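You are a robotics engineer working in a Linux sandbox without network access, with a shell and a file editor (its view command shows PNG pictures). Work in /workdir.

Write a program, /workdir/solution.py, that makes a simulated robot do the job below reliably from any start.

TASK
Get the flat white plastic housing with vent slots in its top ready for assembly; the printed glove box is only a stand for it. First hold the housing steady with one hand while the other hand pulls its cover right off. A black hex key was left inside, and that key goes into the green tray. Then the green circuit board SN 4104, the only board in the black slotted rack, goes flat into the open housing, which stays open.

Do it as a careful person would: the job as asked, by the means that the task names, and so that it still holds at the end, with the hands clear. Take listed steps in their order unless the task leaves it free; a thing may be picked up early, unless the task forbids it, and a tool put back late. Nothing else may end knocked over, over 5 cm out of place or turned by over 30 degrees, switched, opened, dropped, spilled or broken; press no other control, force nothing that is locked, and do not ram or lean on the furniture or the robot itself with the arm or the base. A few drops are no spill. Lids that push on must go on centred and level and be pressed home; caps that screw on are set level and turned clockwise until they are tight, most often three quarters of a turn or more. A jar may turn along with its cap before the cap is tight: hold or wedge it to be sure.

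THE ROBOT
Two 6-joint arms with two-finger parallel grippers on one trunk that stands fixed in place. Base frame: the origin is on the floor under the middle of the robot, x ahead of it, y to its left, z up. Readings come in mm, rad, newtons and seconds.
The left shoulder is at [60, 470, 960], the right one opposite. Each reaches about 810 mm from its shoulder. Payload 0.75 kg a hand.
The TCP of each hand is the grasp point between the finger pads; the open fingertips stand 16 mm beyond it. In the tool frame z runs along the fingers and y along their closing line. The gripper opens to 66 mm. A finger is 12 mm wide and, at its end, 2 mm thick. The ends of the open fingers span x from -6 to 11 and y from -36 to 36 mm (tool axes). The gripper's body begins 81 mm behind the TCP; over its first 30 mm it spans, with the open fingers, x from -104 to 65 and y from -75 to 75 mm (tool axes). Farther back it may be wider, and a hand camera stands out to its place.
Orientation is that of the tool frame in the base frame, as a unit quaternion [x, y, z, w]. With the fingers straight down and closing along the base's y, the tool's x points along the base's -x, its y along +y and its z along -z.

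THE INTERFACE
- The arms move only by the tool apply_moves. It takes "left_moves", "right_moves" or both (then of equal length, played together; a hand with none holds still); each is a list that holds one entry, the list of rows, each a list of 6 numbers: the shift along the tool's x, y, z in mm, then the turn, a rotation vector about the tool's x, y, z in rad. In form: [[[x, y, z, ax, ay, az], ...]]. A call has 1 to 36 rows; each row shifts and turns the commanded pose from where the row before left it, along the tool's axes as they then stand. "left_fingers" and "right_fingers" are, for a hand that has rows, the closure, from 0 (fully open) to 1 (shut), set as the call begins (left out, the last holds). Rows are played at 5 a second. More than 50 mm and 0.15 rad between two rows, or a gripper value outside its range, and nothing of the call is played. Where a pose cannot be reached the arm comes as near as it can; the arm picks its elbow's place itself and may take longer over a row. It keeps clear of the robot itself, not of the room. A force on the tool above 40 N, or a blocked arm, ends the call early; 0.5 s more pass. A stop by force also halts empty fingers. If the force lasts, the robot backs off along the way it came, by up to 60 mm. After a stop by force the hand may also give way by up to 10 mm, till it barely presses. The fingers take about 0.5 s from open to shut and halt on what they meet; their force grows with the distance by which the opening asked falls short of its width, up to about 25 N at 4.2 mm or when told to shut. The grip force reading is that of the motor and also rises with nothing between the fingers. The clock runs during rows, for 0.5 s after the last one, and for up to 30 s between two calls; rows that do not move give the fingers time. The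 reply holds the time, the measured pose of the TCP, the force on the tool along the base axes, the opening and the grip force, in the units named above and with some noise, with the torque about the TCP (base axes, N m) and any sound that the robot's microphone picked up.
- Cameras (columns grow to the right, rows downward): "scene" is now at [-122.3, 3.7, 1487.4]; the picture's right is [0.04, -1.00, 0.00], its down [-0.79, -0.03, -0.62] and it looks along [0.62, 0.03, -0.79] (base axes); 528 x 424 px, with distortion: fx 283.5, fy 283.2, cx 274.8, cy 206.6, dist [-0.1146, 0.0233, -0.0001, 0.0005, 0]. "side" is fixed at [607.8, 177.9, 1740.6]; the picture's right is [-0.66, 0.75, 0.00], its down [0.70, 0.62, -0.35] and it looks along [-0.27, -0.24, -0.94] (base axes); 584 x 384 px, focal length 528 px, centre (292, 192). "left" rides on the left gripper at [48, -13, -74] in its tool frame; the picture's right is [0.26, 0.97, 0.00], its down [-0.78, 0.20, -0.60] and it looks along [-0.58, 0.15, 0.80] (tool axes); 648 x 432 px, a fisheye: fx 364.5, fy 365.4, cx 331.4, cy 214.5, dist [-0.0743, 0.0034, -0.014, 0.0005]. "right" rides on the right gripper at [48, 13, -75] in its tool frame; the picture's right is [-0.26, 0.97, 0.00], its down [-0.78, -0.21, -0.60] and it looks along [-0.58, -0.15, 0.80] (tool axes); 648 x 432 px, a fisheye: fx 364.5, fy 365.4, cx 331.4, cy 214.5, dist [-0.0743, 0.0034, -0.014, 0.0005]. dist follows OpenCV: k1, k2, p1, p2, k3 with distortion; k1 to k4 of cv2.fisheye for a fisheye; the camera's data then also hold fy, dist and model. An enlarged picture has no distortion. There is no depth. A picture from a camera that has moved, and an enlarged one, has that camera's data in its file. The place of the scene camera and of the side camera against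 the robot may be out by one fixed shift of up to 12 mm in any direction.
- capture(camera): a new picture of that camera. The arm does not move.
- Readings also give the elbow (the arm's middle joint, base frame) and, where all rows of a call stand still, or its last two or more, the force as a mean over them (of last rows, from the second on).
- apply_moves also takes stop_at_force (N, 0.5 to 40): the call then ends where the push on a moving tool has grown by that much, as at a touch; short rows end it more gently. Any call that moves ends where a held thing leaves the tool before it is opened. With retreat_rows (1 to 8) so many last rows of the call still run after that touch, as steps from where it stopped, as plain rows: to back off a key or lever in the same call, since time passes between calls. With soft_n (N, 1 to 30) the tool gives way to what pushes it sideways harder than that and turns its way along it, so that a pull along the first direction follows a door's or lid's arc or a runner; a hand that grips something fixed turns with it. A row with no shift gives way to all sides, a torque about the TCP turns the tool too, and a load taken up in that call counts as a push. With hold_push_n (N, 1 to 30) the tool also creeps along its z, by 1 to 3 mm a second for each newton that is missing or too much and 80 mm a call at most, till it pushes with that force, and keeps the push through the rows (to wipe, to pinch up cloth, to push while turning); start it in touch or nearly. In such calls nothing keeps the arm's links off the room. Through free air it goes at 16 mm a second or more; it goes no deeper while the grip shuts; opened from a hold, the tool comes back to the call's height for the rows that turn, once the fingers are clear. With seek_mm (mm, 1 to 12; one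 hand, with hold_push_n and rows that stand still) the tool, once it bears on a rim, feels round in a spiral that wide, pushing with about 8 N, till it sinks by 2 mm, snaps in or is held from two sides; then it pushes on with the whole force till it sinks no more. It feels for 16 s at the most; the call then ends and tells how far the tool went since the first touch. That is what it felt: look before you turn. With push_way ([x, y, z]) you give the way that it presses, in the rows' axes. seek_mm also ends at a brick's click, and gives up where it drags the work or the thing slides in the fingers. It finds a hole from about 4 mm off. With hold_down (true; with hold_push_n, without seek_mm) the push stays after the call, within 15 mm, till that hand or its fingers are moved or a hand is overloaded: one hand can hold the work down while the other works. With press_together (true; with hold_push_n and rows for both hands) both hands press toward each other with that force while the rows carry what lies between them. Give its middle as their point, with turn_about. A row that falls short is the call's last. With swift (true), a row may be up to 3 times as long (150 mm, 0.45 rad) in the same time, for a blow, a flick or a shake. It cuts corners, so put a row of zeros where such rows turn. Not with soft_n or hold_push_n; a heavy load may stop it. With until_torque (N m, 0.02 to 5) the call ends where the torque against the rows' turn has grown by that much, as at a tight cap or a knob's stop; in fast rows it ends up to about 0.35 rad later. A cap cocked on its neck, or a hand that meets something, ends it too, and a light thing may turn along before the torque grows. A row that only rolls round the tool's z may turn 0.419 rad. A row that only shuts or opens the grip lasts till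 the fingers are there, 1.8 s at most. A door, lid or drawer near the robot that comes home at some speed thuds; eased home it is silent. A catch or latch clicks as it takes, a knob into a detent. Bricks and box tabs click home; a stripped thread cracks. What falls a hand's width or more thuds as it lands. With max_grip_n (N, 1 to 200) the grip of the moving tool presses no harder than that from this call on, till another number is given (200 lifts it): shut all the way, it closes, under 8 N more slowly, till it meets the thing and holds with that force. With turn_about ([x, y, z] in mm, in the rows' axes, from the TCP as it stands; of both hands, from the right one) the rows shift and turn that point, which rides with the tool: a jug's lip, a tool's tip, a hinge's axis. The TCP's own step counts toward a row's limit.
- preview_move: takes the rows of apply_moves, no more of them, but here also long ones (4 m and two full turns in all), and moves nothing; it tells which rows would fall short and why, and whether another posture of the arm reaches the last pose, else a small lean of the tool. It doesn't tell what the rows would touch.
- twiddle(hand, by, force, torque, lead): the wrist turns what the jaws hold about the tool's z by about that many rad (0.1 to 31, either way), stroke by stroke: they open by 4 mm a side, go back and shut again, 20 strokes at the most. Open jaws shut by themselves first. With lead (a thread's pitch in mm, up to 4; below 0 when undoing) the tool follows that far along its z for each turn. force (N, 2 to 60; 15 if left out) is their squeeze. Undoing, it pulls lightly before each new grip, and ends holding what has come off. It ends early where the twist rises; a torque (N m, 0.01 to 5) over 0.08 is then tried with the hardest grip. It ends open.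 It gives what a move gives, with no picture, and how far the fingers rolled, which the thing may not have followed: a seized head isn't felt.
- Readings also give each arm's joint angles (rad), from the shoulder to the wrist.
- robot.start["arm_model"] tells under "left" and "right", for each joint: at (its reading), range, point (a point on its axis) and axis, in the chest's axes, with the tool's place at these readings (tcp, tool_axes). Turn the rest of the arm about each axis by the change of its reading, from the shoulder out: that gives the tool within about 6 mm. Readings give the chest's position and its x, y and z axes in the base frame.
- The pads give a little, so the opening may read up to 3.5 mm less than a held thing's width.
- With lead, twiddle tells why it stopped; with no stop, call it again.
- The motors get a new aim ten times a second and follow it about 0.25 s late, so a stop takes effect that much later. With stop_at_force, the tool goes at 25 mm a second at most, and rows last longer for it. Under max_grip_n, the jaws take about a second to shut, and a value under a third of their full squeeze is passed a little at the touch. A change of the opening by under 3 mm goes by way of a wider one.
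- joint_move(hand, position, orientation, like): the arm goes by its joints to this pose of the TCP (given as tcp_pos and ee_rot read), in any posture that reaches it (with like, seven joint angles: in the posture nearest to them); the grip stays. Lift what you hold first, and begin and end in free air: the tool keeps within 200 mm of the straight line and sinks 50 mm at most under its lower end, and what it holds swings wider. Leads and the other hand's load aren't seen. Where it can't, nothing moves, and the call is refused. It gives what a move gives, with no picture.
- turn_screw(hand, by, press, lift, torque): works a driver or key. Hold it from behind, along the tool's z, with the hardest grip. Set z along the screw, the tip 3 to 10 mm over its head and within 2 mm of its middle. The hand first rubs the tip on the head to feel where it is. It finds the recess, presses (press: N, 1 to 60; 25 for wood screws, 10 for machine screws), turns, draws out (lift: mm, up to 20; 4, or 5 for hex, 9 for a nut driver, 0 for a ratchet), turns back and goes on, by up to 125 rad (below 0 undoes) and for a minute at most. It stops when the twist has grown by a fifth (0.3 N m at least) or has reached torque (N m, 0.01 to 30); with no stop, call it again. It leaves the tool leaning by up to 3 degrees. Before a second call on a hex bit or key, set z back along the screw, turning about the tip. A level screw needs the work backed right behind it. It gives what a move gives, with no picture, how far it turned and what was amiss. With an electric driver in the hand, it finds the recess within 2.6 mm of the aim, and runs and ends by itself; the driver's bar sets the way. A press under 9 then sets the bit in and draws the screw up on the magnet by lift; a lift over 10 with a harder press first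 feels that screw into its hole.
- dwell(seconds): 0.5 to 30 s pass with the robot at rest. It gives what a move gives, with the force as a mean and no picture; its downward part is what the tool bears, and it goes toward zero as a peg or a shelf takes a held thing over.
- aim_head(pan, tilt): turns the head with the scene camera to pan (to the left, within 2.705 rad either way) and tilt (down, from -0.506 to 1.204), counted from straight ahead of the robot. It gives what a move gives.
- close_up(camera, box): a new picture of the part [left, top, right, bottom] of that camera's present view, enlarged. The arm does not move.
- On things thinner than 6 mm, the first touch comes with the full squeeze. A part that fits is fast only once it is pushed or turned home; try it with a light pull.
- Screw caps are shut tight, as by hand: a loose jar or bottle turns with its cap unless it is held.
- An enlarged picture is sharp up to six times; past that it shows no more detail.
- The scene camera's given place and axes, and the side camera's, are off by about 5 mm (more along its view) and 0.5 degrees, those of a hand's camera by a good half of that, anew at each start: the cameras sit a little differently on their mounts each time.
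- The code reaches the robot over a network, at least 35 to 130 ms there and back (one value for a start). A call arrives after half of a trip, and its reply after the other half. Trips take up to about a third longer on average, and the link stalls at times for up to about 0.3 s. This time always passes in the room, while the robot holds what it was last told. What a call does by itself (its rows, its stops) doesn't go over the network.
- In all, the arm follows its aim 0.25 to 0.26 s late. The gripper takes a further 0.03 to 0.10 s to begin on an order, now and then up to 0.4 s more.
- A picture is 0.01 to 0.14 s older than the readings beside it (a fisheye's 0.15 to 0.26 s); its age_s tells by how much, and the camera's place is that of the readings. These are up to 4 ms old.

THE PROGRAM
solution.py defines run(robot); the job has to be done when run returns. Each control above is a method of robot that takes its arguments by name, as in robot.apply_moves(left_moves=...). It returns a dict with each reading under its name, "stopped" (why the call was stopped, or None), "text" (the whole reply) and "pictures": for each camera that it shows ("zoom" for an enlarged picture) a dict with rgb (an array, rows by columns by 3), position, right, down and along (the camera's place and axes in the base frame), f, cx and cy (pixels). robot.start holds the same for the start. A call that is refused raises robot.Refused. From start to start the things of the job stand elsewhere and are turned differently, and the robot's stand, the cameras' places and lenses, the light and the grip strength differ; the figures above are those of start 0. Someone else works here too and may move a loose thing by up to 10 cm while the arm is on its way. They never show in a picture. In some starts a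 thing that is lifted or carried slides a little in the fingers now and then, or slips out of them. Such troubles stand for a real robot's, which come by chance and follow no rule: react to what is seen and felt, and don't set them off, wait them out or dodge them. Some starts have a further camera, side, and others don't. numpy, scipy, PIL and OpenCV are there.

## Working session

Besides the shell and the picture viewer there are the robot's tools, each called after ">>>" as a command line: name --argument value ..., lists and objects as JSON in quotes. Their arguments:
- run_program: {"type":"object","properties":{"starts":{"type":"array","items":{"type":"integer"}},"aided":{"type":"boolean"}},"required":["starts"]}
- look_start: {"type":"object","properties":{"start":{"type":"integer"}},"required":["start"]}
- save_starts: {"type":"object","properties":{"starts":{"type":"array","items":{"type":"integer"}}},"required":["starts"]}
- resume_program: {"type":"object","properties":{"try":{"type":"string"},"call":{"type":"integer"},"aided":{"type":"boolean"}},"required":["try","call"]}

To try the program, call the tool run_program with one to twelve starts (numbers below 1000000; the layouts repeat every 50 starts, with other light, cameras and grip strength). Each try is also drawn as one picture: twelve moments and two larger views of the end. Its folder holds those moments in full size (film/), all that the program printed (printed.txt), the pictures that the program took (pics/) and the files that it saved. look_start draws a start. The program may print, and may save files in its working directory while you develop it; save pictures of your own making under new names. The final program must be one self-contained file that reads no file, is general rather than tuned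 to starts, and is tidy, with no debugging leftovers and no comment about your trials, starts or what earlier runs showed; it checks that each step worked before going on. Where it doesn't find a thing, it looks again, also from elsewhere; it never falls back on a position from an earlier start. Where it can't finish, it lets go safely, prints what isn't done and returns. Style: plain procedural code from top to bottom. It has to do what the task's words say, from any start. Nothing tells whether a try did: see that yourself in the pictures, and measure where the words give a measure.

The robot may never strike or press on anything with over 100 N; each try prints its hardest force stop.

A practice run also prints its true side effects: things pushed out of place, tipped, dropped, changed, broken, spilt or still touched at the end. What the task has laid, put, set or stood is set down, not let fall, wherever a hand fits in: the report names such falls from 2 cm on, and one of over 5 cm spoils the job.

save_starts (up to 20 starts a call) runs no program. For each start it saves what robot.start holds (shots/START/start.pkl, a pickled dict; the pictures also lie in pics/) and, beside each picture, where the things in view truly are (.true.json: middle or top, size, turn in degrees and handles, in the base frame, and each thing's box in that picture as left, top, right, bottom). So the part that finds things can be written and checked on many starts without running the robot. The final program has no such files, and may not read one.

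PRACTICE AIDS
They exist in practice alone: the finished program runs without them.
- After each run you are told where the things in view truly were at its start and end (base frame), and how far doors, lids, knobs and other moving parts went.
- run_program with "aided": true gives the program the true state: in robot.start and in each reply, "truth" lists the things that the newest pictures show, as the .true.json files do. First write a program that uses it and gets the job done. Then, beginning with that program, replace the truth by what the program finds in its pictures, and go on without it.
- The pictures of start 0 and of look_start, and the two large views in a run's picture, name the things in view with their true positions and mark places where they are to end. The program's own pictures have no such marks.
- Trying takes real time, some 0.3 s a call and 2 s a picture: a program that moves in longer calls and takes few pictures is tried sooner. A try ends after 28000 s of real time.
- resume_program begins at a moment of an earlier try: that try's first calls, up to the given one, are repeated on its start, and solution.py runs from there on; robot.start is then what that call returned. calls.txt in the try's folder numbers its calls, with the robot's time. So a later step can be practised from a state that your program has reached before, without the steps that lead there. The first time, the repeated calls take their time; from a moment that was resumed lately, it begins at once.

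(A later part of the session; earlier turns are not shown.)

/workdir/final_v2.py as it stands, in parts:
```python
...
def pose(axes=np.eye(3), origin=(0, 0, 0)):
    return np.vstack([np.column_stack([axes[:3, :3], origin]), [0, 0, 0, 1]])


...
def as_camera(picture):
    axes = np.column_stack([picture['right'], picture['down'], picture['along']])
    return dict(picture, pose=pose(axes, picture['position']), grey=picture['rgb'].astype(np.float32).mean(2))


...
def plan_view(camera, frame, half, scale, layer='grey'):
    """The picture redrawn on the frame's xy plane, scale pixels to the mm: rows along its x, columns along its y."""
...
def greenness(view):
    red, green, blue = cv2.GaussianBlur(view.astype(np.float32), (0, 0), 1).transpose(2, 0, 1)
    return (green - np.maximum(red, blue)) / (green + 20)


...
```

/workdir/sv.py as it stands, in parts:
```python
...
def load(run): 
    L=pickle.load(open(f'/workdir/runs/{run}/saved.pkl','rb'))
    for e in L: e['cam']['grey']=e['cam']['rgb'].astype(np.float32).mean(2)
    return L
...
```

>>> run_program --starts '[154,156,157,159,161,163,166,167,168,169,171,179]'

```text
start 154: the program ran to its end; ended at 350 s after 212 calls; force stops 0; side effects: none; picture: runs/046_start154/film.png
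truly, at the start (base frame, mm): board housing middle [390.0, -107.0, 880.0], turned -90.0 degrees; green pass tray top [521.0, 165.0, 804.0], turned 179.0 degrees; circuit board middle [408.0, -377.0, 868.0], turned -90.0 degrees; near housing well top [390.0, -107.0, 870.0], turned -90.0 degrees; housing cover middle [390.0, -107.0, 897.0], turned -90.0 degrees; board rack middle [390.0, -377.0, 830.0], turned -90.0 degrees; box of nitrile gloves middle [390.0, -107.0, 833.0], turned -90.0 degrees; firmware button middle [585.0, -395.0, 833.0], slid to -0.0 (shut 0.0, open 4.0); pass tray middle [521.0, 165.0, 812.0], turned 179.0 degrees; radio module middle [582.0, 18.0, 819.0], turned -2.0 degrees; parts tray middle [582.0, -77.0, 811.0], turned -90.0 degrees; belt direction switch middle [578.0, 300.0, 886.0], turned to -25.0 degrees (shut -25.0, open 25.0); reject tray middle [680.0, -515.0, 812.0], turned -90.0 degrees
truly, at the end (base frame, mm): board housing middle [375.0, -84.0, 880.0], turned -88.0 degrees; hex key middle [518.0, 164.0, 806.0], turned -89.0 degrees; green pass tray top [521.0, 165.0, 804.0], turned 179.0 degrees; circuit board middle [375.0, -83.0, 878.0], turned -88.0 degrees; near housing well top [375.0, -84.0, 870.0], turned -88.0 degrees; board rack middle [390.0, -377.0, 830.0], turned -90.0 degrees; housing cover middle [387.0, 396.0, 803.0], turned -75.0 degrees
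truly, parts that move: firmware button slides from 0 (shut) to 4 (open) mm: -0 at the start, -0 to -0 on the way, -0 at the end; belt direction switch turns from -25 (shut) to 25 (open) degrees: -25 at the start, -25 to -25 on the way, -25 at the end; shuttle switch turns from -25 (shut) to 25 (open) degrees: -25 at the start, -25 to -25 on the way, -25 at the end; belt stop button slides from 0 (shut) to 4 (open) mm: -0 at the start, -0 to -0 on the way, -0 at the end; reset button slides from 0 (shut) to 4 (open) mm: -0 at the start, -0 to -0 on the way, -0 at the end; belt start button slides from 0 (shut) to 4 (open) mm: -0 at the start, -0 to -0 on the way, -0 at the end; main switch turns from 0 (shut) to 90 (open) degrees: 90 at the start, 90 to 90 on the way, 90 at the end; kitchen scale tare button slides from 0 (shut) to 2 (open) mm: -0 at the start, -0 to -0 on the way, -0 at the end
Done: the cover is off, the key is in the tray and the board lies in the housing.

start 156: the program ran to its end; ended at 330 s after 198 calls; force stops 0; side effects: none; picture: runs/046_start156/film.png
truly, at the start (base frame, mm): board housing middle [440.0, 120.0, 880.0], turned -90.0 degrees; green pass tray top [446.0, 426.0, 804.0], turned -179.0 degrees; circuit board middle [459.0, -150.0, 868.0], turned -90.0 degrees; near housing well top [440.0, 120.0, 870.0], turned -90.0 degrees; housing cover middle [440.0, 120.0, 897.0], turned -90.0 degrees; board rack middle [440.0, -150.0, 830.0], turned -90.0 degrees; box of nitrile gloves middle [440.0, 120.0, 833.0], turned -90.0 degrees; pass tray middle [446.0, 426.0, 812.0], turned -179.0 degrees; parts tray middle [632.0, 150.0, 811.0], turned -90.0 degrees; belt direction switch middle [628.0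, 350.0, 886.0], turned to -25.0 degrees (shut -25.0, open 25.0)
truly, at the end (base frame, mm): board housing middle [423.0, 88.0, 880.0], turned -89.0 degrees; hex key middle [448.0, 417.0, 806.0], turned -90.0 degrees; green pass tray top [446.0, 426.0, 804.0], turned -179.0 degrees; circuit board middle [422.0, 86.0, 878.0], turned -89.0 degrees; near housing well top [423.0, 88.0, 870.0], turned -89.0 degrees; housing cover middle [443.0, 673.0, 803.0], turned -76.0 degrees; pass tray middle [446.0, 426.0, 812.0], turned -179.0 degrees
truly, parts that move: belt direction switch turns from -25 (shut) to 25 (open) degrees: -25 at the start, -25 to -25 on the way, -25 at the end; belt stop button slides from 0 (shut) to 4 (open) mm: -0 at the start, -0 to -0 on the way, -0 at the end; shuttle switch turns from -25 (shut) to 25 (open) degrees: -25 at the start, -25 to -25 on the way, -25 at the end; belt start button slides from 0 (shut) to 4 (open) mm: -0 at the start, -0 to -0 on the way, -0 at the end; reset button slides from 0 (shut) to 4 (open) mm: -0 at the start, -0 to -0 on the way, -0 at the end; belt speed dial turns from 0 (shut) to 180 (open) degrees: 90 at the start, 90 to 90 on the way, 90 at the end; main switch turns from 0 (shut) to 90 (open) degrees: 90 at the start, 90 to 90 on the way, 90 at the end; emergency stop button slides from 0 (shut) to 8 (open) mm: 0 at the start, 0 to 0 on the way, 0 at the end
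Done: the cover is off, the key is in the tray and the board lies in the housing.

start 157: the program ran to its end; ended at 557 s after 317 calls; force stops 0; side effects: none; picture: runs/046_start157/film.png
truly, at the start (base frame, mm): board housing middle [354.0, 50.0, 880.0], turned -90.0 degrees; green pass tray top [391.0, 336.0, 804.0], turned 105.0 degrees; circuit board middle [383.0, -219.0, 814.0], turned 2.0 degrees; near housing well top [354.0, 50.0, 870.0], turned -90.0 degrees; housing cover middle [354.0, 50.0, 897.0], turned -90.0 degrees; box of nitrile gloves middle [354.0, 50.0, 833.0], turned -90.0 degrees; board rack middle [354.0, -220.0, 830.0], turned -90.0 degrees; parts tray middle [546.0, 80.0, 811.0], turned -90.0 degrees; radio module middle [546.0, 175.0, 819.0], turned -2.0 degrees; pass tray middle [391.0, 336.0, 812.0], turned 105.0 degrees; firmware button middle [635.0, -345.0, 833.0], slid to -0.0 (shut 0.0, open 4.0)
truly, at the end (base frame, mm): board housing middle [344.0, 41.0, 880.0], turned -90.0 degrees; hex key middle [396.0, 322.0, 806.0], turned -91.0 degrees; green pass tray top [398.0, 337.0, 804.0], turned 104.0 degrees; circuit board middle [345.0, 39.0, 878.0], turned 90.0 degrees; near housing well top [344.0, 41.0, 870.0], turned -90.0 degrees; housing cover middle [416.0, 584.0, 803.0], turned -44.0 degrees; pass tray middle [398.0, 337.0, 812.0], turned 104.0 degrees
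truly, parts that move: firmware button slides from 0 (shut) to 4 (open) mm: -0 at the start, -0 to -0 on the way, -0 at the end; belt direction switch turns from -25 (shut) to 25 (open) degrees: -25 at the start, -25 to -25 on the way, -25 at the end; belt stop button slides from 0 (shut) to 4 (open) mm: -0 at the start, -0 to -0 on the way, -0 at the end; shuttle switch turns from -25 (shut) to 25 (open) degrees: -25 at the start, -25 to -25 on the way, -25 at the end; belt start button slides from 0 (shut) to 4 (open) mm: -0 at the start, -0 to -0 on the way, -0 at the end; reset button slides from 0 (shut) to 4 (open) mm: -0 at the start, -0 to -0 on the way, -0 at the end; main switch turns from 0 (shut) to 90 (open) degrees: 90 at the start, 90 to 90 on the way, 90 at the end; kitchen scale tare button slides from 0 (shut) to 2 (open) mm: -0 at the start, -0 to -0 on the way, -0 at the end
Trouble: the left hand has lost what it held.
Trouble: the left hand has lost what it held.
Done: the cover is off, the key is in the tray and the board lies in the housing.

start 159: the program ran to its end; ended at 349 s after 204 calls; force stops 0; side effects: none; picture: runs/046_start159/film.png
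truly, at the start (base frame, mm): board housing middle [390.0, 42.0, 880.0], turned -90.0 degrees; green pass tray top [328.0, 276.0, 804.0], turned 176.0 degrees; circuit board middle [408.0, -228.0, 868.0], turned -90.0 degrees; near housing well top [390.0, 42.0, 870.0], turned -90.0 degrees; housing cover middle [390.0, 42.0, 897.0], turned -90.0 degrees; board rack middle [390.0, -228.0, 830.0], turned -90.0 degrees; box of nitrile gloves middle [390.0, 42.0, 833.0], turned -90.0 degrees; pass tray middle [328.0, 276.0, 812.0], turned 176.0 degrees; belt direction switch middle [578.0, 400.0, 886.0], turned to -25.0 degrees (shut -25.0, open 25.0); radio module middle [582.0, 167.0, 819.0], turned -2.0 degrees; firmware button middle [585.0, -295.0, 833.0], slid to -0.0 (shut 0.0, open 4.0); belt stop button middle [590.0, 460.0, 868.0], slid to -0.0 (shut 0.0, open 4.0); shuttle switch middle [653.0, 400.0, 886.0], turned to -25.0 degrees (shut -25.0, open 25.0); parts tray middle [582.0, 72.0, 811.0], turned -90.0 degrees; belt start button middle [590.0, 515.0, 868.0], slid to -0.0 (shut 0.0, open 4.0); reset button middle [662.0, 460.0, 868.0], slid to -0.0 (shut 0.0, open 4.0)
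truly, at the end (base frame, mm): board housing middle [399.0, 36.0, 880.0], turned -89.0 degrees; hex key middle [330.0, 276.0, 806.0], turned -90.0 degrees; green pass tray top [329.0, 275.0, 804.0], turned 176.0 degrees; circuit board middle [400.0, 32.0, 878.0], turned -89.0 degrees; near housing well top [399.0, 36.0, 870.0], turned -89.0 degrees; housing cover middle [368.0, 527.0, 803.0], turned -61.0 degrees; pass tray middle [329.0, 275.0, 812.0], turned 176.0 degrees
truly, parts that move: belt direction switch turns from -25 (shut) to 25 (open) degrees: -25 at the start, -25 to -25 on the way, -25 at the end; firmware button slides from 0 (shut) to 4 (open) mm: -0 at the start, -0 to -0 on the way, -0 at the end; belt stop button slides from 0 (shut) to 4 (open) mm: -0 at the start, -0 to -0 on the way, -0 at the end; shuttle switch turns from -25 (shut) to 25 (open) degrees: -25 at the start, -25 to -25 on the way, -25 at the end; belt start button slides from 0 (shut) to 4 (open) mm: -0 at the start, -0 to -0 on the way, -0 at the end; reset button slides from 0 (shut) to 4 (open) mm: -0 at the start, -0 to -0 on the way, -0 at the end; main switch turns from 0 (shut) to 90 (open) degrees: 90 at the start, 90 to 90 on the way, 90 at the end; kitchen scale tare button slides from 0 (shut) to 2 (open) mm: -0 at the start, -0 to -0 on the way, -0 at the end
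Done: the cover is off, the key is in the tray and the board lies in the housing.

start 161: the program ran to its end; ended at 372 s after 217 calls; force stops 0; side effects: none; picture: runs/046_start161/film.png
truly, at the start (base frame, mm): board housing middle [440.0, 54.0, 880.0], turned -90.0 degrees; green pass tray top [371.0, 302.0, 804.0], turned 173.0 degrees; circuit board middle [459.0, -216.0, 868.0], turned -90.0 degrees; near housing well top [440.0, 54.0, 870.0], turned -90.0 degrees; housing cover middle [440.0, 54.0, 897.0], turned -90.0 degrees; box of nitrile gloves middle [440.0, 54.0, 833.0], turned -90.0 degrees; board rack middle [440.0, -216.0, 830.0], turned -90.0 degrees; pass tray middle [371.0, 302.0, 812.0], turned 173.0 degrees; parts tray middle [632.0, 84.0, 811.0], turned -90.0 degrees; belt direction switch middle [628.0, 400.0, 886.0], turned to -25.0 degrees (shut -25.0, open 25.0); radio module middle [632.0, 179.0, 819.0], turned -2.0 degrees; firmware button middle [635.0, -295.0, 833.0], slid to -0.0 (shut 0.0, open 4.0); belt stop button middle [640.0, 460.0, 868.0], slid to -0.0 (shut 0.0, open 4.0); shuttle switch middle [703.0, 400.0, 886.0], turned to -25.0 degrees (shut -25.0, open 25.0)
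truly, at the end (base frame, mm): board housing middle [437.0, 38.0, 880.0], turned -86.0 degrees; hex key middle [367.0, 299.0, 806.0], turned -87.0 degrees; green pass tray top [372.0, 301.0, 804.0], turned 173.0 degrees; circuit board middle [433.0, 36.0, 878.0], turned -86.0 degrees; near housing well top [437.0, 38.0, 870.0], turned -86.0 degrees; housing cover middle [425.0, 545.0, 803.0], turned -61.0 degrees; pass tray middle [372.0, 301.0, 812.0], turned 173.0 degrees
truly, parts that move: belt direction switch turns from -25 (shut) to 25 (open) degrees: -25 at the start, -25 to -25 on the way, -25 at the end; firmware button slides from 0 (shut) to 4 (open) mm: -0 at the start, -0 to -0 on the way, -0 at the end; belt stop button slides from 0 (shut) to 4 (open) mm: -0 at the start, -0 to -0 on the way, -0 at the end; shuttle switch turns from -25 (shut) to 25 (open) degrees: -25 at the start, -25 to -25 on the way, -25 at the end; reset button slides from 0 (shut) to 4 (open) mm: -0 at the start, -0 to -0 on the way, -0 at the end; belt start button slides from 0 (shut) to 4 (open) mm: -0 at the start, -0 to -0 on the way, -0 at the end; belt speed dial turns from 0 (shut) to 180 (open) degrees: 90 at the start, 90 to 90 on the way, 90 at the end; main switch turns from 0 (shut) to 90 (open) degrees: 90 at the start, 90 to 90 on the way, 90 at the end
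Done: the cover is off, the key is in the tray and the board lies in the housing.

start 163: the program ran to its end; ended at 311 s after 189 calls; force stops 0; side effects: none; picture: runs/046_start163/film.png
truly, at the start (base frame, mm): board housing middle [390.0, 139.0, 880.0], turned -90.0 degrees; green pass tray top [369.0, 375.0, 804.0], turned -10.0 degrees; circuit board middle [408.0, -131.0, 868.0], turned -90.0 degrees; near housing well top [390.0, 139.0, 870.0], turned -90.0 degrees; housing cover middle [390.0, 139.0, 897.0], turned -90.0 degrees; board rack middle [390.0, -131.0, 830.0], turned -90.0 degrees; box of nitrile gloves middle [390.0, 139.0, 833.0], turned -90.0 degrees; pass tray middle [369.0, 375.0, 812.0], turned -10.0 degrees; belt direction switch middle [578.0, 400.0, 886.0], turned to -25.0 degrees (shut -25.0, open 25.0); belt stop button middle [590.0, 460.0, 868.0], slid to -0.0 (shut 0.0, open 4.0); radio module middle [582.0, 264.0, 819.0], turned -2.0 degrees; shuttle switch middle [653.0, 400.0, 886.0], turned to -25.0 degrees (shut -25.0, open 25.0); belt start button middle [590.0, 515.0, 868.0], slid to -0.0 (shut 0.0, open 4.0); parts tray middle [582.0, 169.0, 811.0], turned -90.0 degrees; reset button middle [662.0, 460.0, 868.0], slid to -0.0 (shut 0.0, open 4.0); main switch middle [595.0, 585.0, 874.0], turned to 90.0 degrees (shut 0.0, open 90.0)
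truly, at the end (base frame, mm): board housing middle [375.0, 106.0, 880.0], turned -88.0 degrees; hex key middle [372.0, 377.0, 806.0], turned -88.0 degrees; green pass tray top [370.0, 374.0, 804.0], turned -10.0 degrees; circuit board middle [376.0, 105.0, 878.0], turned -89.0 degrees; near housing well top [375.0, 106.0, 870.0], turned -88.0 degrees; housing cover middle [386.0, 631.0, 803.0], turned -73.0 degrees; pass tray middle [370.0, 374.0, 812.0], turned -10.0 degrees
truly, parts that move: belt direction switch turns from -25 (shut) to 25 (open) degrees: -25 at the start, -25 to -25 on the way, -25 at the end; belt stop button slides from 0 (shut) to 4 (open) mm: -0 at the start, -0 to -0 on the way, -0 at the end; shuttle switch turns from -25 (shut) to 25 (open) degrees: -25 at the start, -25 to -25 on the way, -25 at the end; belt start button slides from 0 (shut) to 4 (open) mm: -0 at the start, -0 to -0 on the way, -0 at the end; reset button slides from 0 (shut) to 4 (open) mm: -0 at the start, -0 to -0 on the way, -0 at the end; main switch turns from 0 (shut) to 90 (open) degrees: 90 at the start, 90 to 90 on the way, 90 at the end; belt speed dial turns from 0 (shut) to 180 (open) degrees: 90 at the start, 90 to 90 on the way, 90 at the end; firmware button slides from 0 (shut) to 4 (open) mm: -0 at the start, -0 to -0 on the way, -0 at the end
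Done: the cover is off, the key is in the tray and the board lies in the housing.

start 166: the program ran to its end; ended at 358 s after 196 calls; force stops 0; side effects: none; picture: runs/046_start166/film.png
truly, at the start (base frame, mm): board housing middle [490.0, 1.0, 880.0], turned -90.0 degrees; green pass tray top [452.0, 324.0, 804.0], turned 45.0 degrees; circuit board middle [508.0, -269.0, 868.0], turned -90.0 degrees; near housing well top [490.0, 1.0, 870.0], turned -90.0 degrees; housing cover middle [490.0, 1.0, 897.0], turned -90.0 degrees; board rack middle [490.0, -269.0, 830.0], turned -90.0 degrees; box of nitrile gloves middle [490.0, 1.0, 833.0], turned -90.0 degrees; pass tray middle [452.0, 324.0, 812.0], turned 45.0 degrees; firmware button middle [685.0, -295.0, 833.0], slid to -0.0 (shut 0.0, open 4.0); parts tray middle [682.0, 31.0, 811.0], turned -90.0 degrees
truly, at the end (base frame, mm): board housing middle [487.0, -11.0, 880.0], turned -88.0 degrees; hex key middle [477.0, 302.0, 806.0], turned -145.0 degrees; green pass tray top [452.0, 324.0, 804.0], turned 45.0 degrees; circuit board middle [485.0, -13.0, 878.0], turned -88.0 degrees; near housing well top [487.0, -11.0, 870.0], turned -88.0 degrees; housing cover middle [454.0, 598.0, 803.0], turned -75.0 degrees
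truly, parts that move: firmware button slides from 0 (shut) to 4 (open) mm: -0 at the start, -0 to -0 on the way, -0 at the end; belt direction switch turns from -25 (shut) to 25 (open) degrees: -25 at the start, -25 to -25 on the way, -25 at the end; shuttle switch turns from -25 (shut) to 25 (open) degrees: -25 at the start, -25 to -25 on the way, -25 at the end; belt stop button slides from 0 (shut) to 4 (open) mm: -0 at the start, -0 to -0 on the way, -0 at the end; reset button slides from 0 (shut) to 4 (open) mm: -0 at the start, -0 to -0 on the way, -0 at the end; belt start button slides from 0 (shut) to 4 (open) mm: -0 at the start, -0 to -0 on the way, -0 at the end; belt speed dial turns from 0 (shut) to 180 (open) degrees: 90 at the start, 90 to 90 on the way, 90 at the end; main switch turns from 0 (shut) to 90 (open) degrees: 90 at the start, 90 to 90 on the way, 90 at the end
Done: the cover is off, the key is in the tray and the board lies in the housing.

start 167: the program ran to its end; ended at 330 s after 188 calls; force stops 0; side effects: none; picture: runs/046_start167/film.png
truly, at the start (base frame, mm): board housing middle [390.0, 124.0, 880.0], turned -90.0 degrees; green pass tray top [375.0, 356.0, 804.0], turned 137.0 degrees; circuit board middle [408.0, -146.0, 868.0], turned -90.0 degrees; near housing well top [390.0, 124.0, 870.0], turned -90.0 degrees; housing cover middle [390.0, 124.0, 897.0], turned -90.0 degrees; board rack middle [390.0, -146.0, 830.0], turned -90.0 degrees; box of nitrile gloves middle [390.0, 124.0, 833.0], turned -90.0 degrees; pass tray middle [375.0, 356.0, 812.0], turned 137.0 degrees; belt direction switch middle [578.0, 350.0, 886.0], turned to -25.0 degrees (shut -25.0, open 25.0); parts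 tray middle [582.0, 154.0, 811.0], turned -90.0 degrees; belt stop button middle [590.0, 410.0, 868.0], slid to -0.0 (shut 0.0, open 4.0); belt start button middle [590.0, 465.0, 868.0], slid to -0.0 (shut 0.0, open 4.0); shuttle switch middle [653.0, 350.0, 886.0], turned to -25.0 degrees (shut -25.0, open 25.0); radio module middle [582.0, 249.0, 819.0], turned -2.0 degrees; firmware button middle [585.0, -345.0, 833.0], slid to -0.0 (shut 0.0, open 4.0); main switch middle [595.0, 535.0, 874.0], turned to 90.0 degrees (shut 0.0, open 90.0)
truly, at the end (base frame, mm): board housing middle [379.0, 87.0, 880.0], turned -90.0 degrees; hex key middle [369.0, 349.0, 806.0], turned -90.0 degrees; green pass tray top [375.0, 356.0, 804.0], turned 137.0 degrees; circuit board middle [377.0, 83.0, 878.0], turned -91.0 degrees; near housing well top [379.0, 87.0, 870.0], turned -90.0 degrees; housing cover middle [390.0, 581.0, 803.0], turned -76.0 degrees; pass tray middle [375.0, 356.0, 812.0], turned 137.0 degrees; main switch middle [595.0, 535.0, 874.0], turned to 90.0 degrees (shut 0.0, open 90.0)
truly, parts that move: belt direction switch turns from -25 (shut) to 25 (open) degrees: -25 at the start, -25 to -25 on the way, -25 at the end; belt stop button slides from 0 (shut) to 4 (open) mm: -0 at the start, -0 to -0 on the way, -0 at the end; belt start button slides from 0 (shut) to 4 (open) mm: -0 at the start, -0 to -0 on the way, -0 at the end; shuttle switch turns from -25 (shut) to 25 (open) degrees: -25 at the start, -25 to -25 on the way, -25 at the end; firmware button slides from 0 (shut) to 4 (open) mm: -0 at the start, -0 to -0 on the way, -0 at the end; main switch turns from 0 (shut) to 90 (open) degrees: 90 at the start, 90 to 90 on the way, 90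 at the end; reset button slides from 0 (shut) to 4 (open) mm: -0 at the start, -0 to -0 on the way, -0 at the end; belt speed dial turns from 0 (shut) to 180 (open) degrees: 90 at the start, 90 to 90 on the way, 90 at the end
Done: the cover is off, the key is in the tray and the board lies in the housing.

start 168: the program ran to its end; ended at 364 s after 202 calls; force stops 0; side effects: none; picture: runs/046_start168/film.png
truly, at the start (base frame, mm): board housing middle [367.0, 100.0, 880.0], turned -90.0 degrees; green pass tray top [444.0, 389.0, 804.0], turned -23.0 degrees; circuit board middle [519.0, -124.0, 808.0], turned 64.0 degrees; near housing well top [367.0, 100.0, 870.0], turned -90.0 degrees; housing cover middle [367.0, 100.0, 897.0], turned -90.0 degrees; pass tray middle [444.0, 389.0, 812.0], turned -23.0 degrees; belt direction switch middle [628.0, 400.0, 886.0], turned to -25.0 degrees (shut -25.0, open 25.0); board rack middle [367.0, -170.0, 830.0], turned -90.0 degrees; box of nitrile gloves middle [367.0, 100.0, 833.0], turned -90.0 degrees; radio module middle [559.0, 225.0, 819.0], turned -2.0 degrees; belt stop button middle [640.0, 460.0, 868.0], slid to -0.0 (shut 0.0, open 4.0); belt start button middle [640.0, 515.0, 868.0], slid to -0.0 (shut 0.0, open 4.0); shuttle switch middle [703.0, 400.0, 886.0], turned to -25.0 degrees (shut -25.0, open 25.0); parts tray middle [559.0, 130.0, 811.0], turned -90.0 degrees; reset button middle [712.0, 460.0, 868.0], slid to -0.0 (shut 0.0, open 4.0); main switch middle [645.0, 585.0, 874.0], turned to 90.0 degrees (shut 0.0, open 90.0)
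truly, at the end (base frame, mm): board housing middle [356.0, 86.0, 880.0], turned -90.0 degrees; hex key middle [443.0, 387.0, 806.0], turned -88.0 degrees; green pass tray top [445.0, 389.0, 804.0], turned -23.0 degrees; circuit board middle [352.0, 82.0, 878.0], turned 90.0 degrees; near housing well top [356.0, 86.0, 870.0], turned -90.0 degrees; housing cover middle [421.0, 651.0, 803.0], turned -62.0 degrees; pass tray middle [445.0, 389.0, 812.0], turned -23.0 degrees
truly, parts that move: belt direction switch turns from -25 (shut) to 25 (open) degrees: -25 at the start, -25 to -25 on the way, -25 at the end; belt stop button slides from 0 (shut) to 4 (open) mm: -0 at the start, -0 to -0 on the way, -0 at the end; belt start button slides from 0 (shut) to 4 (open) mm: -0 at the start, -0 to -0 on the way, -0 at the end; shuttle switch turns from -25 (shut) to 25 (open) degrees: -25 at the start, -25 to -25 on the way, -25 at the end; reset button slides from 0 (shut) to 4 (open) mm: -0 at the start, -0 to -0 on the way, -0 at the end; main switch turns from 0 (shut) to 90 (open) degrees: 90 at the start, 90 to 90 on the way, 90 at the end; firmware button slides from 0 (shut) to 4 (open) mm: -0 at the start, -0 to -0 on the way, -0 at the end; belt speed dial turns from 0 (shut) to 180 (open) degrees: 90 at the start, 90 to 90 on the way, 90 at the end
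Done: the cover is off, the key is in the tray and the board lies in the housing.

start 169: the program ran to its end; ended at 333 s after 190 calls; force stops 0; side effects: none; picture: runs/046_start169/film.png
truly, at the start (base frame, mm): board housing middle [490.0, 43.0, 880.0], turned -90.0 degrees; green pass tray top [525.0, 288.0, 804.0], turned 178.0 degrees; circuit board middle [509.0, -227.0, 868.0], turned -90.0 degrees; near housing well top [490.0, 43.0, 870.0], turned -90.0 degrees; housing cover middle [490.0, 43.0, 897.0], turned -90.0 degrees; pass tray middle [525.0, 288.0, 812.0], turned 178.0 degrees; box of nitrile gloves middle [490.0, 43.0, 833.0], turned -90.0 degrees; board rack middle [490.0, -227.0, 830.0], turned -90.0 degrees; belt direction switch middle [678.0, 300.0, 886.0], turned to -25.0 degrees (shut -25.0, open 25.0); radio module middle [682.0, 168.0, 819.0], turned -2.0 degrees; belt stop button middle [690.0, 360.0, 868.0], slid to -0.0 (shut 0.0, open 4.0); belt start button middle [690.0, 415.0, 868.0], slid to -0.0 (shut 0.0, open 4.0); parts tray middle [682.0, 73.0, 811.0], turned -90.0 degrees; shuttle switch middle [753.0, 300.0, 886.0], turned to -25.0 degrees (shut -25.0, open 25.0)
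truly, at the end (base frame, mm): board housing middle [481.0, 13.0, 880.0], turned -88.0 degrees; hex key middle [526.0, 280.0, 806.0], turned -89.0 degrees; green pass tray top [526.0, 288.0, 804.0], turned 178.0 degrees; circuit board middle [478.0, 11.0, 878.0], turned -89.0 degrees; near housing well top [481.0, 13.0, 870.0], turned -88.0 degrees; housing cover middle [488.0, 494.0, 803.0], turned -76.0 degrees
truly, parts that move: belt direction switch turns from -25 (shut) to 25 (open) degrees: -25 at the start, -25 to -25 on the way, -25 at the end; belt stop button slides from 0 (shut) to 4 (open) mm: -0 at the start, -0 to -0 on the way, -0 at the end; belt start button slides from 0 (shut) to 4 (open) mm: -0 at the start, -0 to -0 on the way, -0 at the end; shuttle switch turns from -25 (shut) to 25 (open) degrees: -25 at the start, -25 to -25 on the way, -25 at the end; reset button slides from 0 (shut) to 4 (open) mm: -0 at the start, -0 to -0 on the way, -0 at the end; belt speed dial turns from 0 (shut) to 180 (open) degrees: 90 at the start, 90 to 90 on the way, 90 at the end; main switch turns from 0 (shut) to 90 (open) degrees: 90 at the start, 90 to 90 on the way, 90 at the end; firmware button slides from 0 (shut) to 4 (open) mm: -0 at the start, -0 to -0 on the way, -0 at the end
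Done: the cover is off, the key is in the tray and the board lies in the housing.

start 171: the program ran to its end; ended at 367 s after 220 calls; force stops 0; side effects: none; picture: runs/046_start171/film.png
truly, at the start (base frame, mm): board housing middle [390.0, 111.0, 880.0], turned -90.0 degrees; green pass tray top [390.0, 352.0, 804.0], turned 49.0 degrees; circuit board middle [408.0, -159.0, 868.0], turned -90.0 degrees; near housing well top [390.0, 111.0, 870.0], turned -90.0 degrees; housing cover middle [390.0, 111.0, 897.0], turned -90.0 degrees; belt direction switch middle [578.0, 350.0, 886.0], turned to -25.0 degrees (shut -25.0, open 25.0); belt stop button middle [590.0, 410.0, 868.0], slid to -0.0 (shut 0.0, open 4.0); board rack middle [390.0, -159.0, 830.0], turned -90.0 degrees; box of nitrile gloves middle [390.0, 111.0, 833.0], turned -90.0 degrees; belt start button middle [590.0, 465.0, 868.0], slid to -0.0 (shut 0.0, open 4.0); pass tray middle [390.0, 352.0, 812.0], turned 49.0 degrees; shuttle switch middle [653.0, 350.0, 886.0], turned to -25.0 degrees (shut -25.0, open 25.0); main switch middle [595.0, 535.0, 874.0], turned to 90.0 degrees (shut 0.0, open 90.0); reset button middle [662.0, 410.0, 868.0], slid to -0.0 (shut 0.0, open 4.0); belt speed dial middle [662.0, 465.0, 872.0], turned to 90.0 degrees (shut 0.0, open 180.0); radio module middle [582.0, 236.0, 819.0], turned -2.0 degrees
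truly, at the end (base frame, mm): board housing middle [378.0, 79.0, 880.0], turned -90.0 degrees; hex key middle [386.0, 350.0, 806.0], turned -91.0 degrees; green pass tray top [392.0, 352.0, 804.0], turned 49.0 degrees; circuit board middle [378.0, 79.0, 878.0], turned -89.0 degrees; near housing well top [378.0, 79.0, 870.0], turned -90.0 degrees; housing cover middle [388.0, 618.0, 803.0], turned -75.0 degrees; pass tray middle [392.0, 352.0, 812.0], turned 49.0 degrees; main switch middle [595.0, 535.0, 874.0], turned to 90.0 degrees (shut 0.0, open 90.0)
truly, parts that move: belt direction switch turns from -25 (shut) to 25 (open) degrees: -25 at the start, -25 to -25 on the way, -25 at the end; belt stop button slides from 0 (shut) to 4 (open) mm: -0 at the start, -0 to -0 on the way, -0 at the end; belt start button slides from 0 (shut) to 4 (open) mm: -0 at the start, -0 to -0 on the way, -0 at the end; shuttle switch turns from -25 (shut) to 25 (open) degrees: -25 at the start, -25 to -25 on the way, -25 at the end; main switch turns from 0 (shut) to 90 (open) degrees: 90 at the start, 90 to 90 on the way, 90 at the end; reset button slides from 0 (shut) to 4 (open) mm: -0 at the start, -0 to -0 on the way, -0 at the end; belt speed dial turns from 0 (shut) to 180 (open) degrees: 90 at the start, 90 to 90 on the way, 90 at the end; firmware button slides from 0 (shut) to 4 (open) mm: -0 at the start, -0 to -0 on the way, -0 at the end
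Done: the cover is off, the key is in the tray and the board lies in the housing.

start 179: the program ran to its end; ended at 380 s after 239 calls; force stops 0; side effects: none; picture: runs/046_start179/film.png
truly, at the start (base frame, mm): board housing middle [390.0, 134.0, 880.0], turned -90.0 degrees; green pass tray top [369.0, 404.0, 804.0], turned -58.0 degrees; circuit board middle [439.0, -274.0, 808.0], turned -93.0 degrees; near housing well top [390.0, 134.0, 870.0], turned -90.0 degrees; housing cover middle [390.0, 134.0, 897.0], turned -90.0 degrees; board rack middle [390.0, -136.0, 830.0], turned -90.0 degrees; box of nitrile gloves middle [390.0, 134.0, 833.0], turned -90.0 degrees; pass tray middle [369.0, 404.0, 812.0], turned -58.0 degrees; belt direction switch middle [578.0, 350.0, 886.0], turned to -25.0 degrees (shut -25.0, open 25.0); parts tray middle [582.0, 164.0, 811.0], turned -90.0 degrees; belt stop button middle [590.0, 410.0, 868.0], slid to -0.0 (shut 0.0, open 4.0); radio module middle [582.0, 259.0, 819.0], turned -2.0 degrees; shuttle switch middle [653.0, 350.0, 886.0], turned to -25.0 degrees (shut -25.0, open 25.0); belt start button middle [590.0, 465.0, 868.0], slid to -0.0 (shut 0.0, open 4.0); reset button middle [662.0, 410.0, 868.0], slid to -0.0 (shut 0.0, open 4.0); main switch middle [595.0, 535.0, 874.0], turned to 90.0 degrees (shut 0.0, open 90.0)
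truly, at the end (base frame, mm): board housing middle [384.0, 99.0, 880.0], turned -89.0 degrees; hex key middle [367.0, 401.0, 806.0], turned -90.0 degrees; green pass tray top [370.0, 403.0, 804.0], turned -57.0 degrees; circuit board middle [380.0, 98.0, 878.0], turned 92.0 degrees; near housing well top [384.0, 99.0, 870.0], turned -89.0 degrees; housing cover middle [378.0, 672.0, 803.0], turned -75.0 degrees; pass tray middle [370.0, 403.0, 812.0], turned -57.0 degrees
truly, parts that move: belt direction switch turns from -25 (shut) to 25 (open) degrees: -25 at the start, -25 to -25 on the way, -25 at the end; belt stop button slides from 0 (shut) to 4 (open) mm: -0 at the start, -0 to -0 on the way, -0 at the end; shuttle switch turns from -25 (shut) to 25 (open) degrees: -25 at the start, -25 to -25 on the way, -25 at the end; belt start button slides from 0 (shut) to 4 (open) mm: -0 at the start, -0 to -0 on the way, -0 at the end; reset button slides from 0 (shut) to 4 (open) mm: -0 at the start, -0 to -0 on the way, -0 at the end; main switch turns from 0 (shut) to 90 (open) degrees: 90 at the start, 90 to 90 on the way, 90 at the end; firmware button slides from 0 (shut) to 4 (open) mm: -0 at the start, -0 to -0 on the way, -0 at the end; belt speed dial turns from 0 (shut) to 180 (open) degrees: 90 at the start, 90 to 90 on the way, 90 at the end
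Trouble: the left hand has lost what it held.
Done: the cover is off, the key is in the tray and the board lies in the housing.
```

View /workdir/runs/046_start157/film.png

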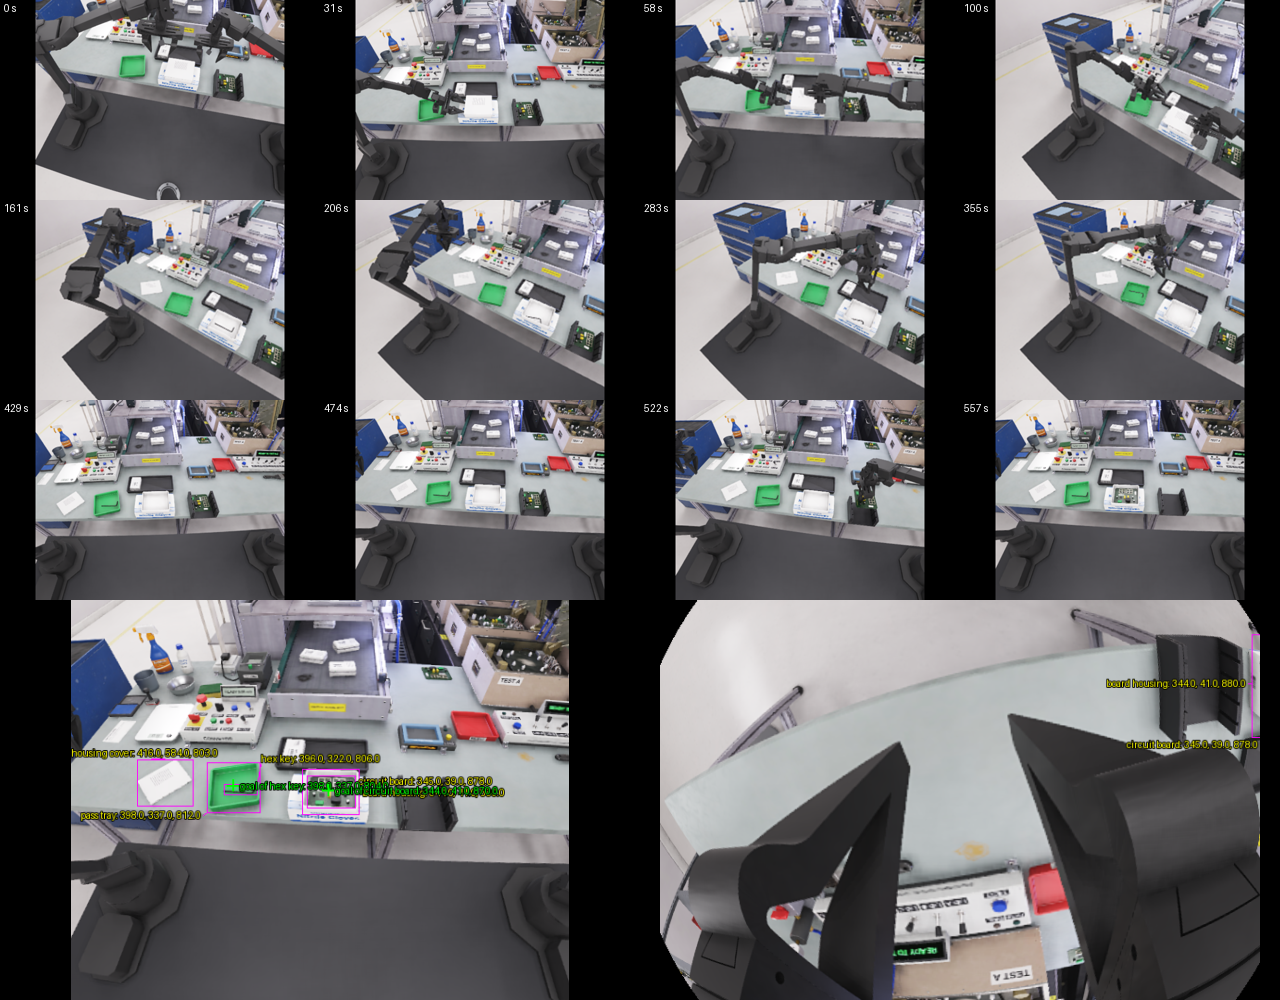

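View /workdir/runs/046_start179/film.png

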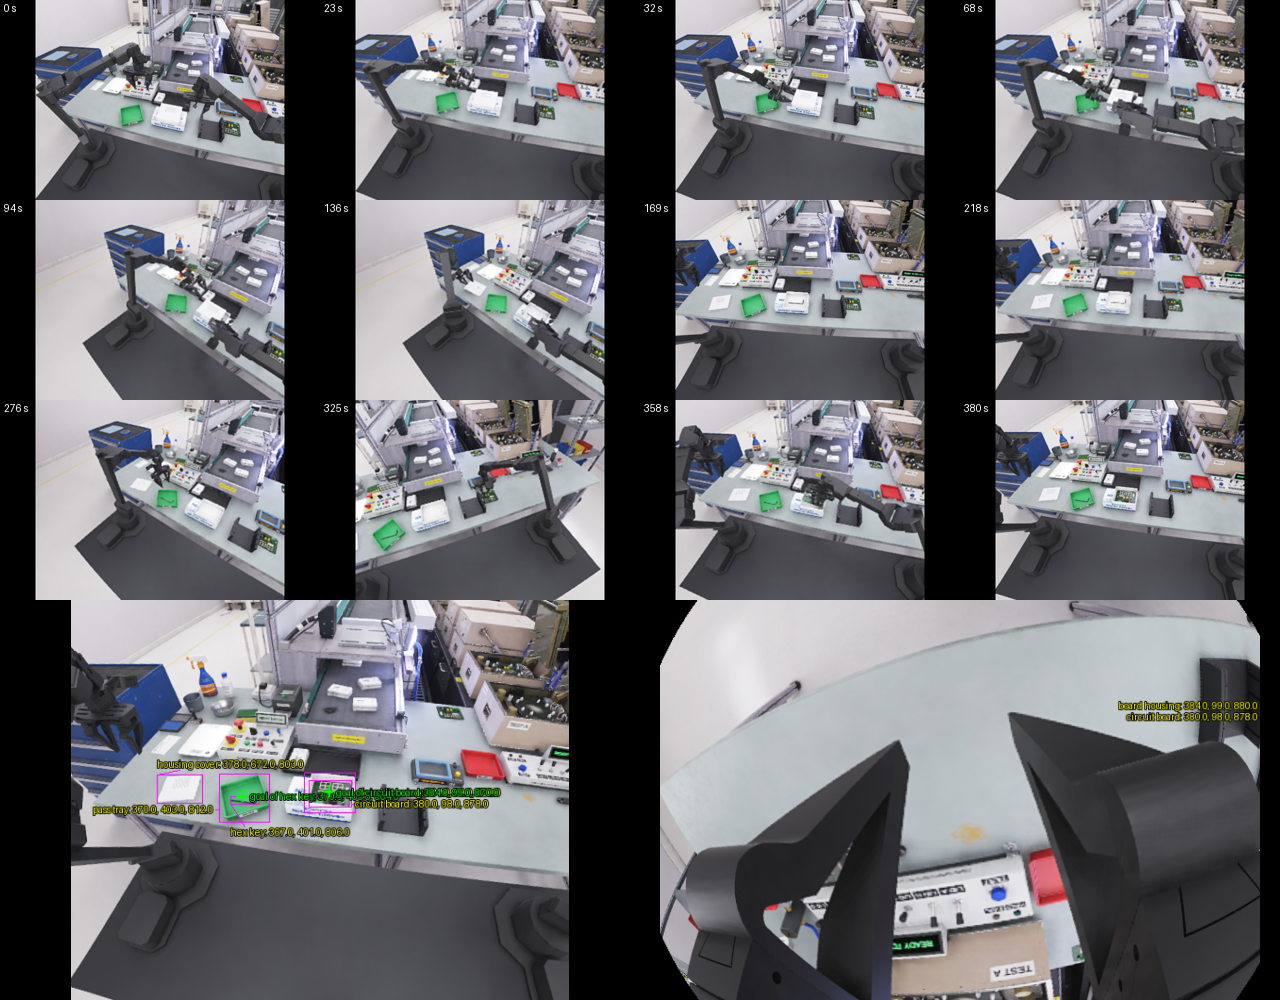

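```bash
cd /workdir && python3 - <<'E'
import cv2,numpy as np,glob,json
import final_v2 as S
ends={154:((375,-84),(521,165)),156:((423,88),(446,426)),157:((344,41),(398,337)),159:((399,36),(329,275)),161:((437,38),(372,301)),163:((375,106),(370,374)),166:((487,-11),(452,324)),167:((379,87),(375,356)),168:((356,86),(445,389)),169:((481,13),(526,288)),171:((378,79),(392,352)),179:((384,99),(370,403))}
tiles=[]
for n,(h,t) in ends.items():
    fs=sorted(glob.glob(f'runs/046_start{n}/pics/*_zoom.json'))
    def cam(f):
        j=json.load(open(f)); j['rgb']=cv2.imread(f.replace('.json','.png'))[...,::-1].copy(); return S.as_camera(j)
    a=cv2.resize(cam(fs[-1])['rgb'],(250,250))
    b=None
    for f in fs[::-1]:
        j=json.load(open(f))
        if j['position'][2]<1300 and j['position'][1]>t[1]-120:
            c=cam(f); v=S.plan_view(c,S.pose(origin=[*t,810]),125,1,'rgb')
            if (S.greenness(v)>0.2).mean()>0.2: b=v[::-1,::-1]; break
    im=np.hstack([a,b if b is not None else 0*a])[...,::-1].copy(); cv2.putText(im,str(n),(5,20),0,0.7,(0,0,255),2); tiles.append(im)
cv2.imwrite('a.png',np.vstack([np.hstack(tiles[i:i+3]) for i in range(0,12,3)]))
E
```

```text
(no output)
```

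View /workdir/a.png

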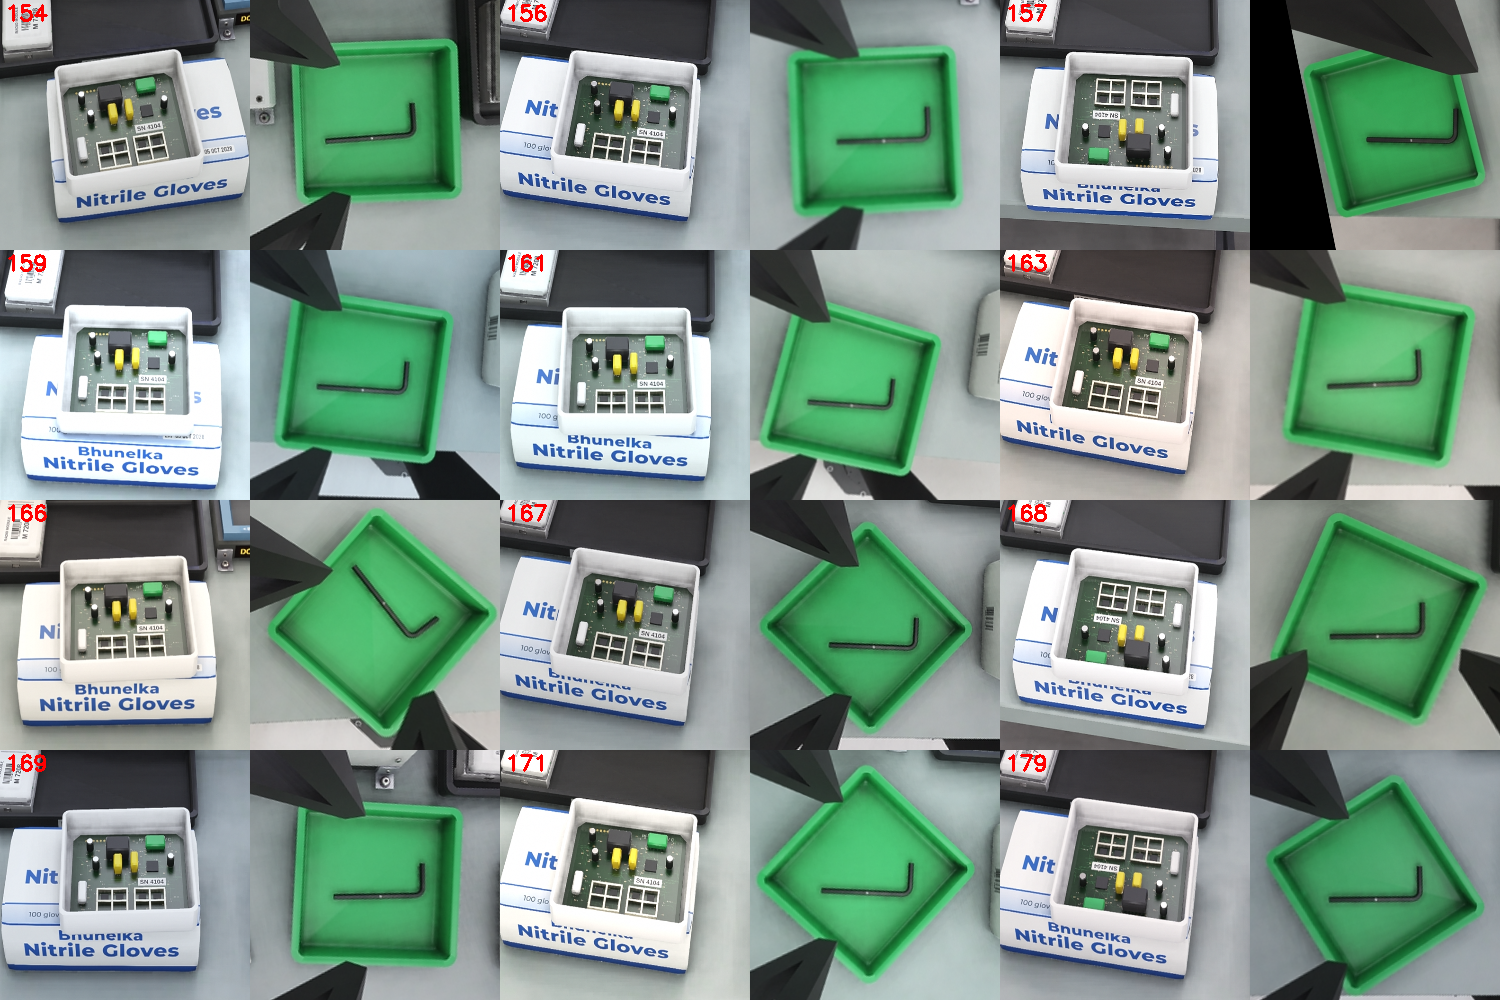

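```bash
cd /workdir && cmp solution.py runs/046_start154/solution.py && echo same; grep -nE "open\(|truth|pickle|dbg|imwrite|sleep|start [0-9]|trial" solution.py; grep -c "print(" solution.py
```

```text
same
5
```

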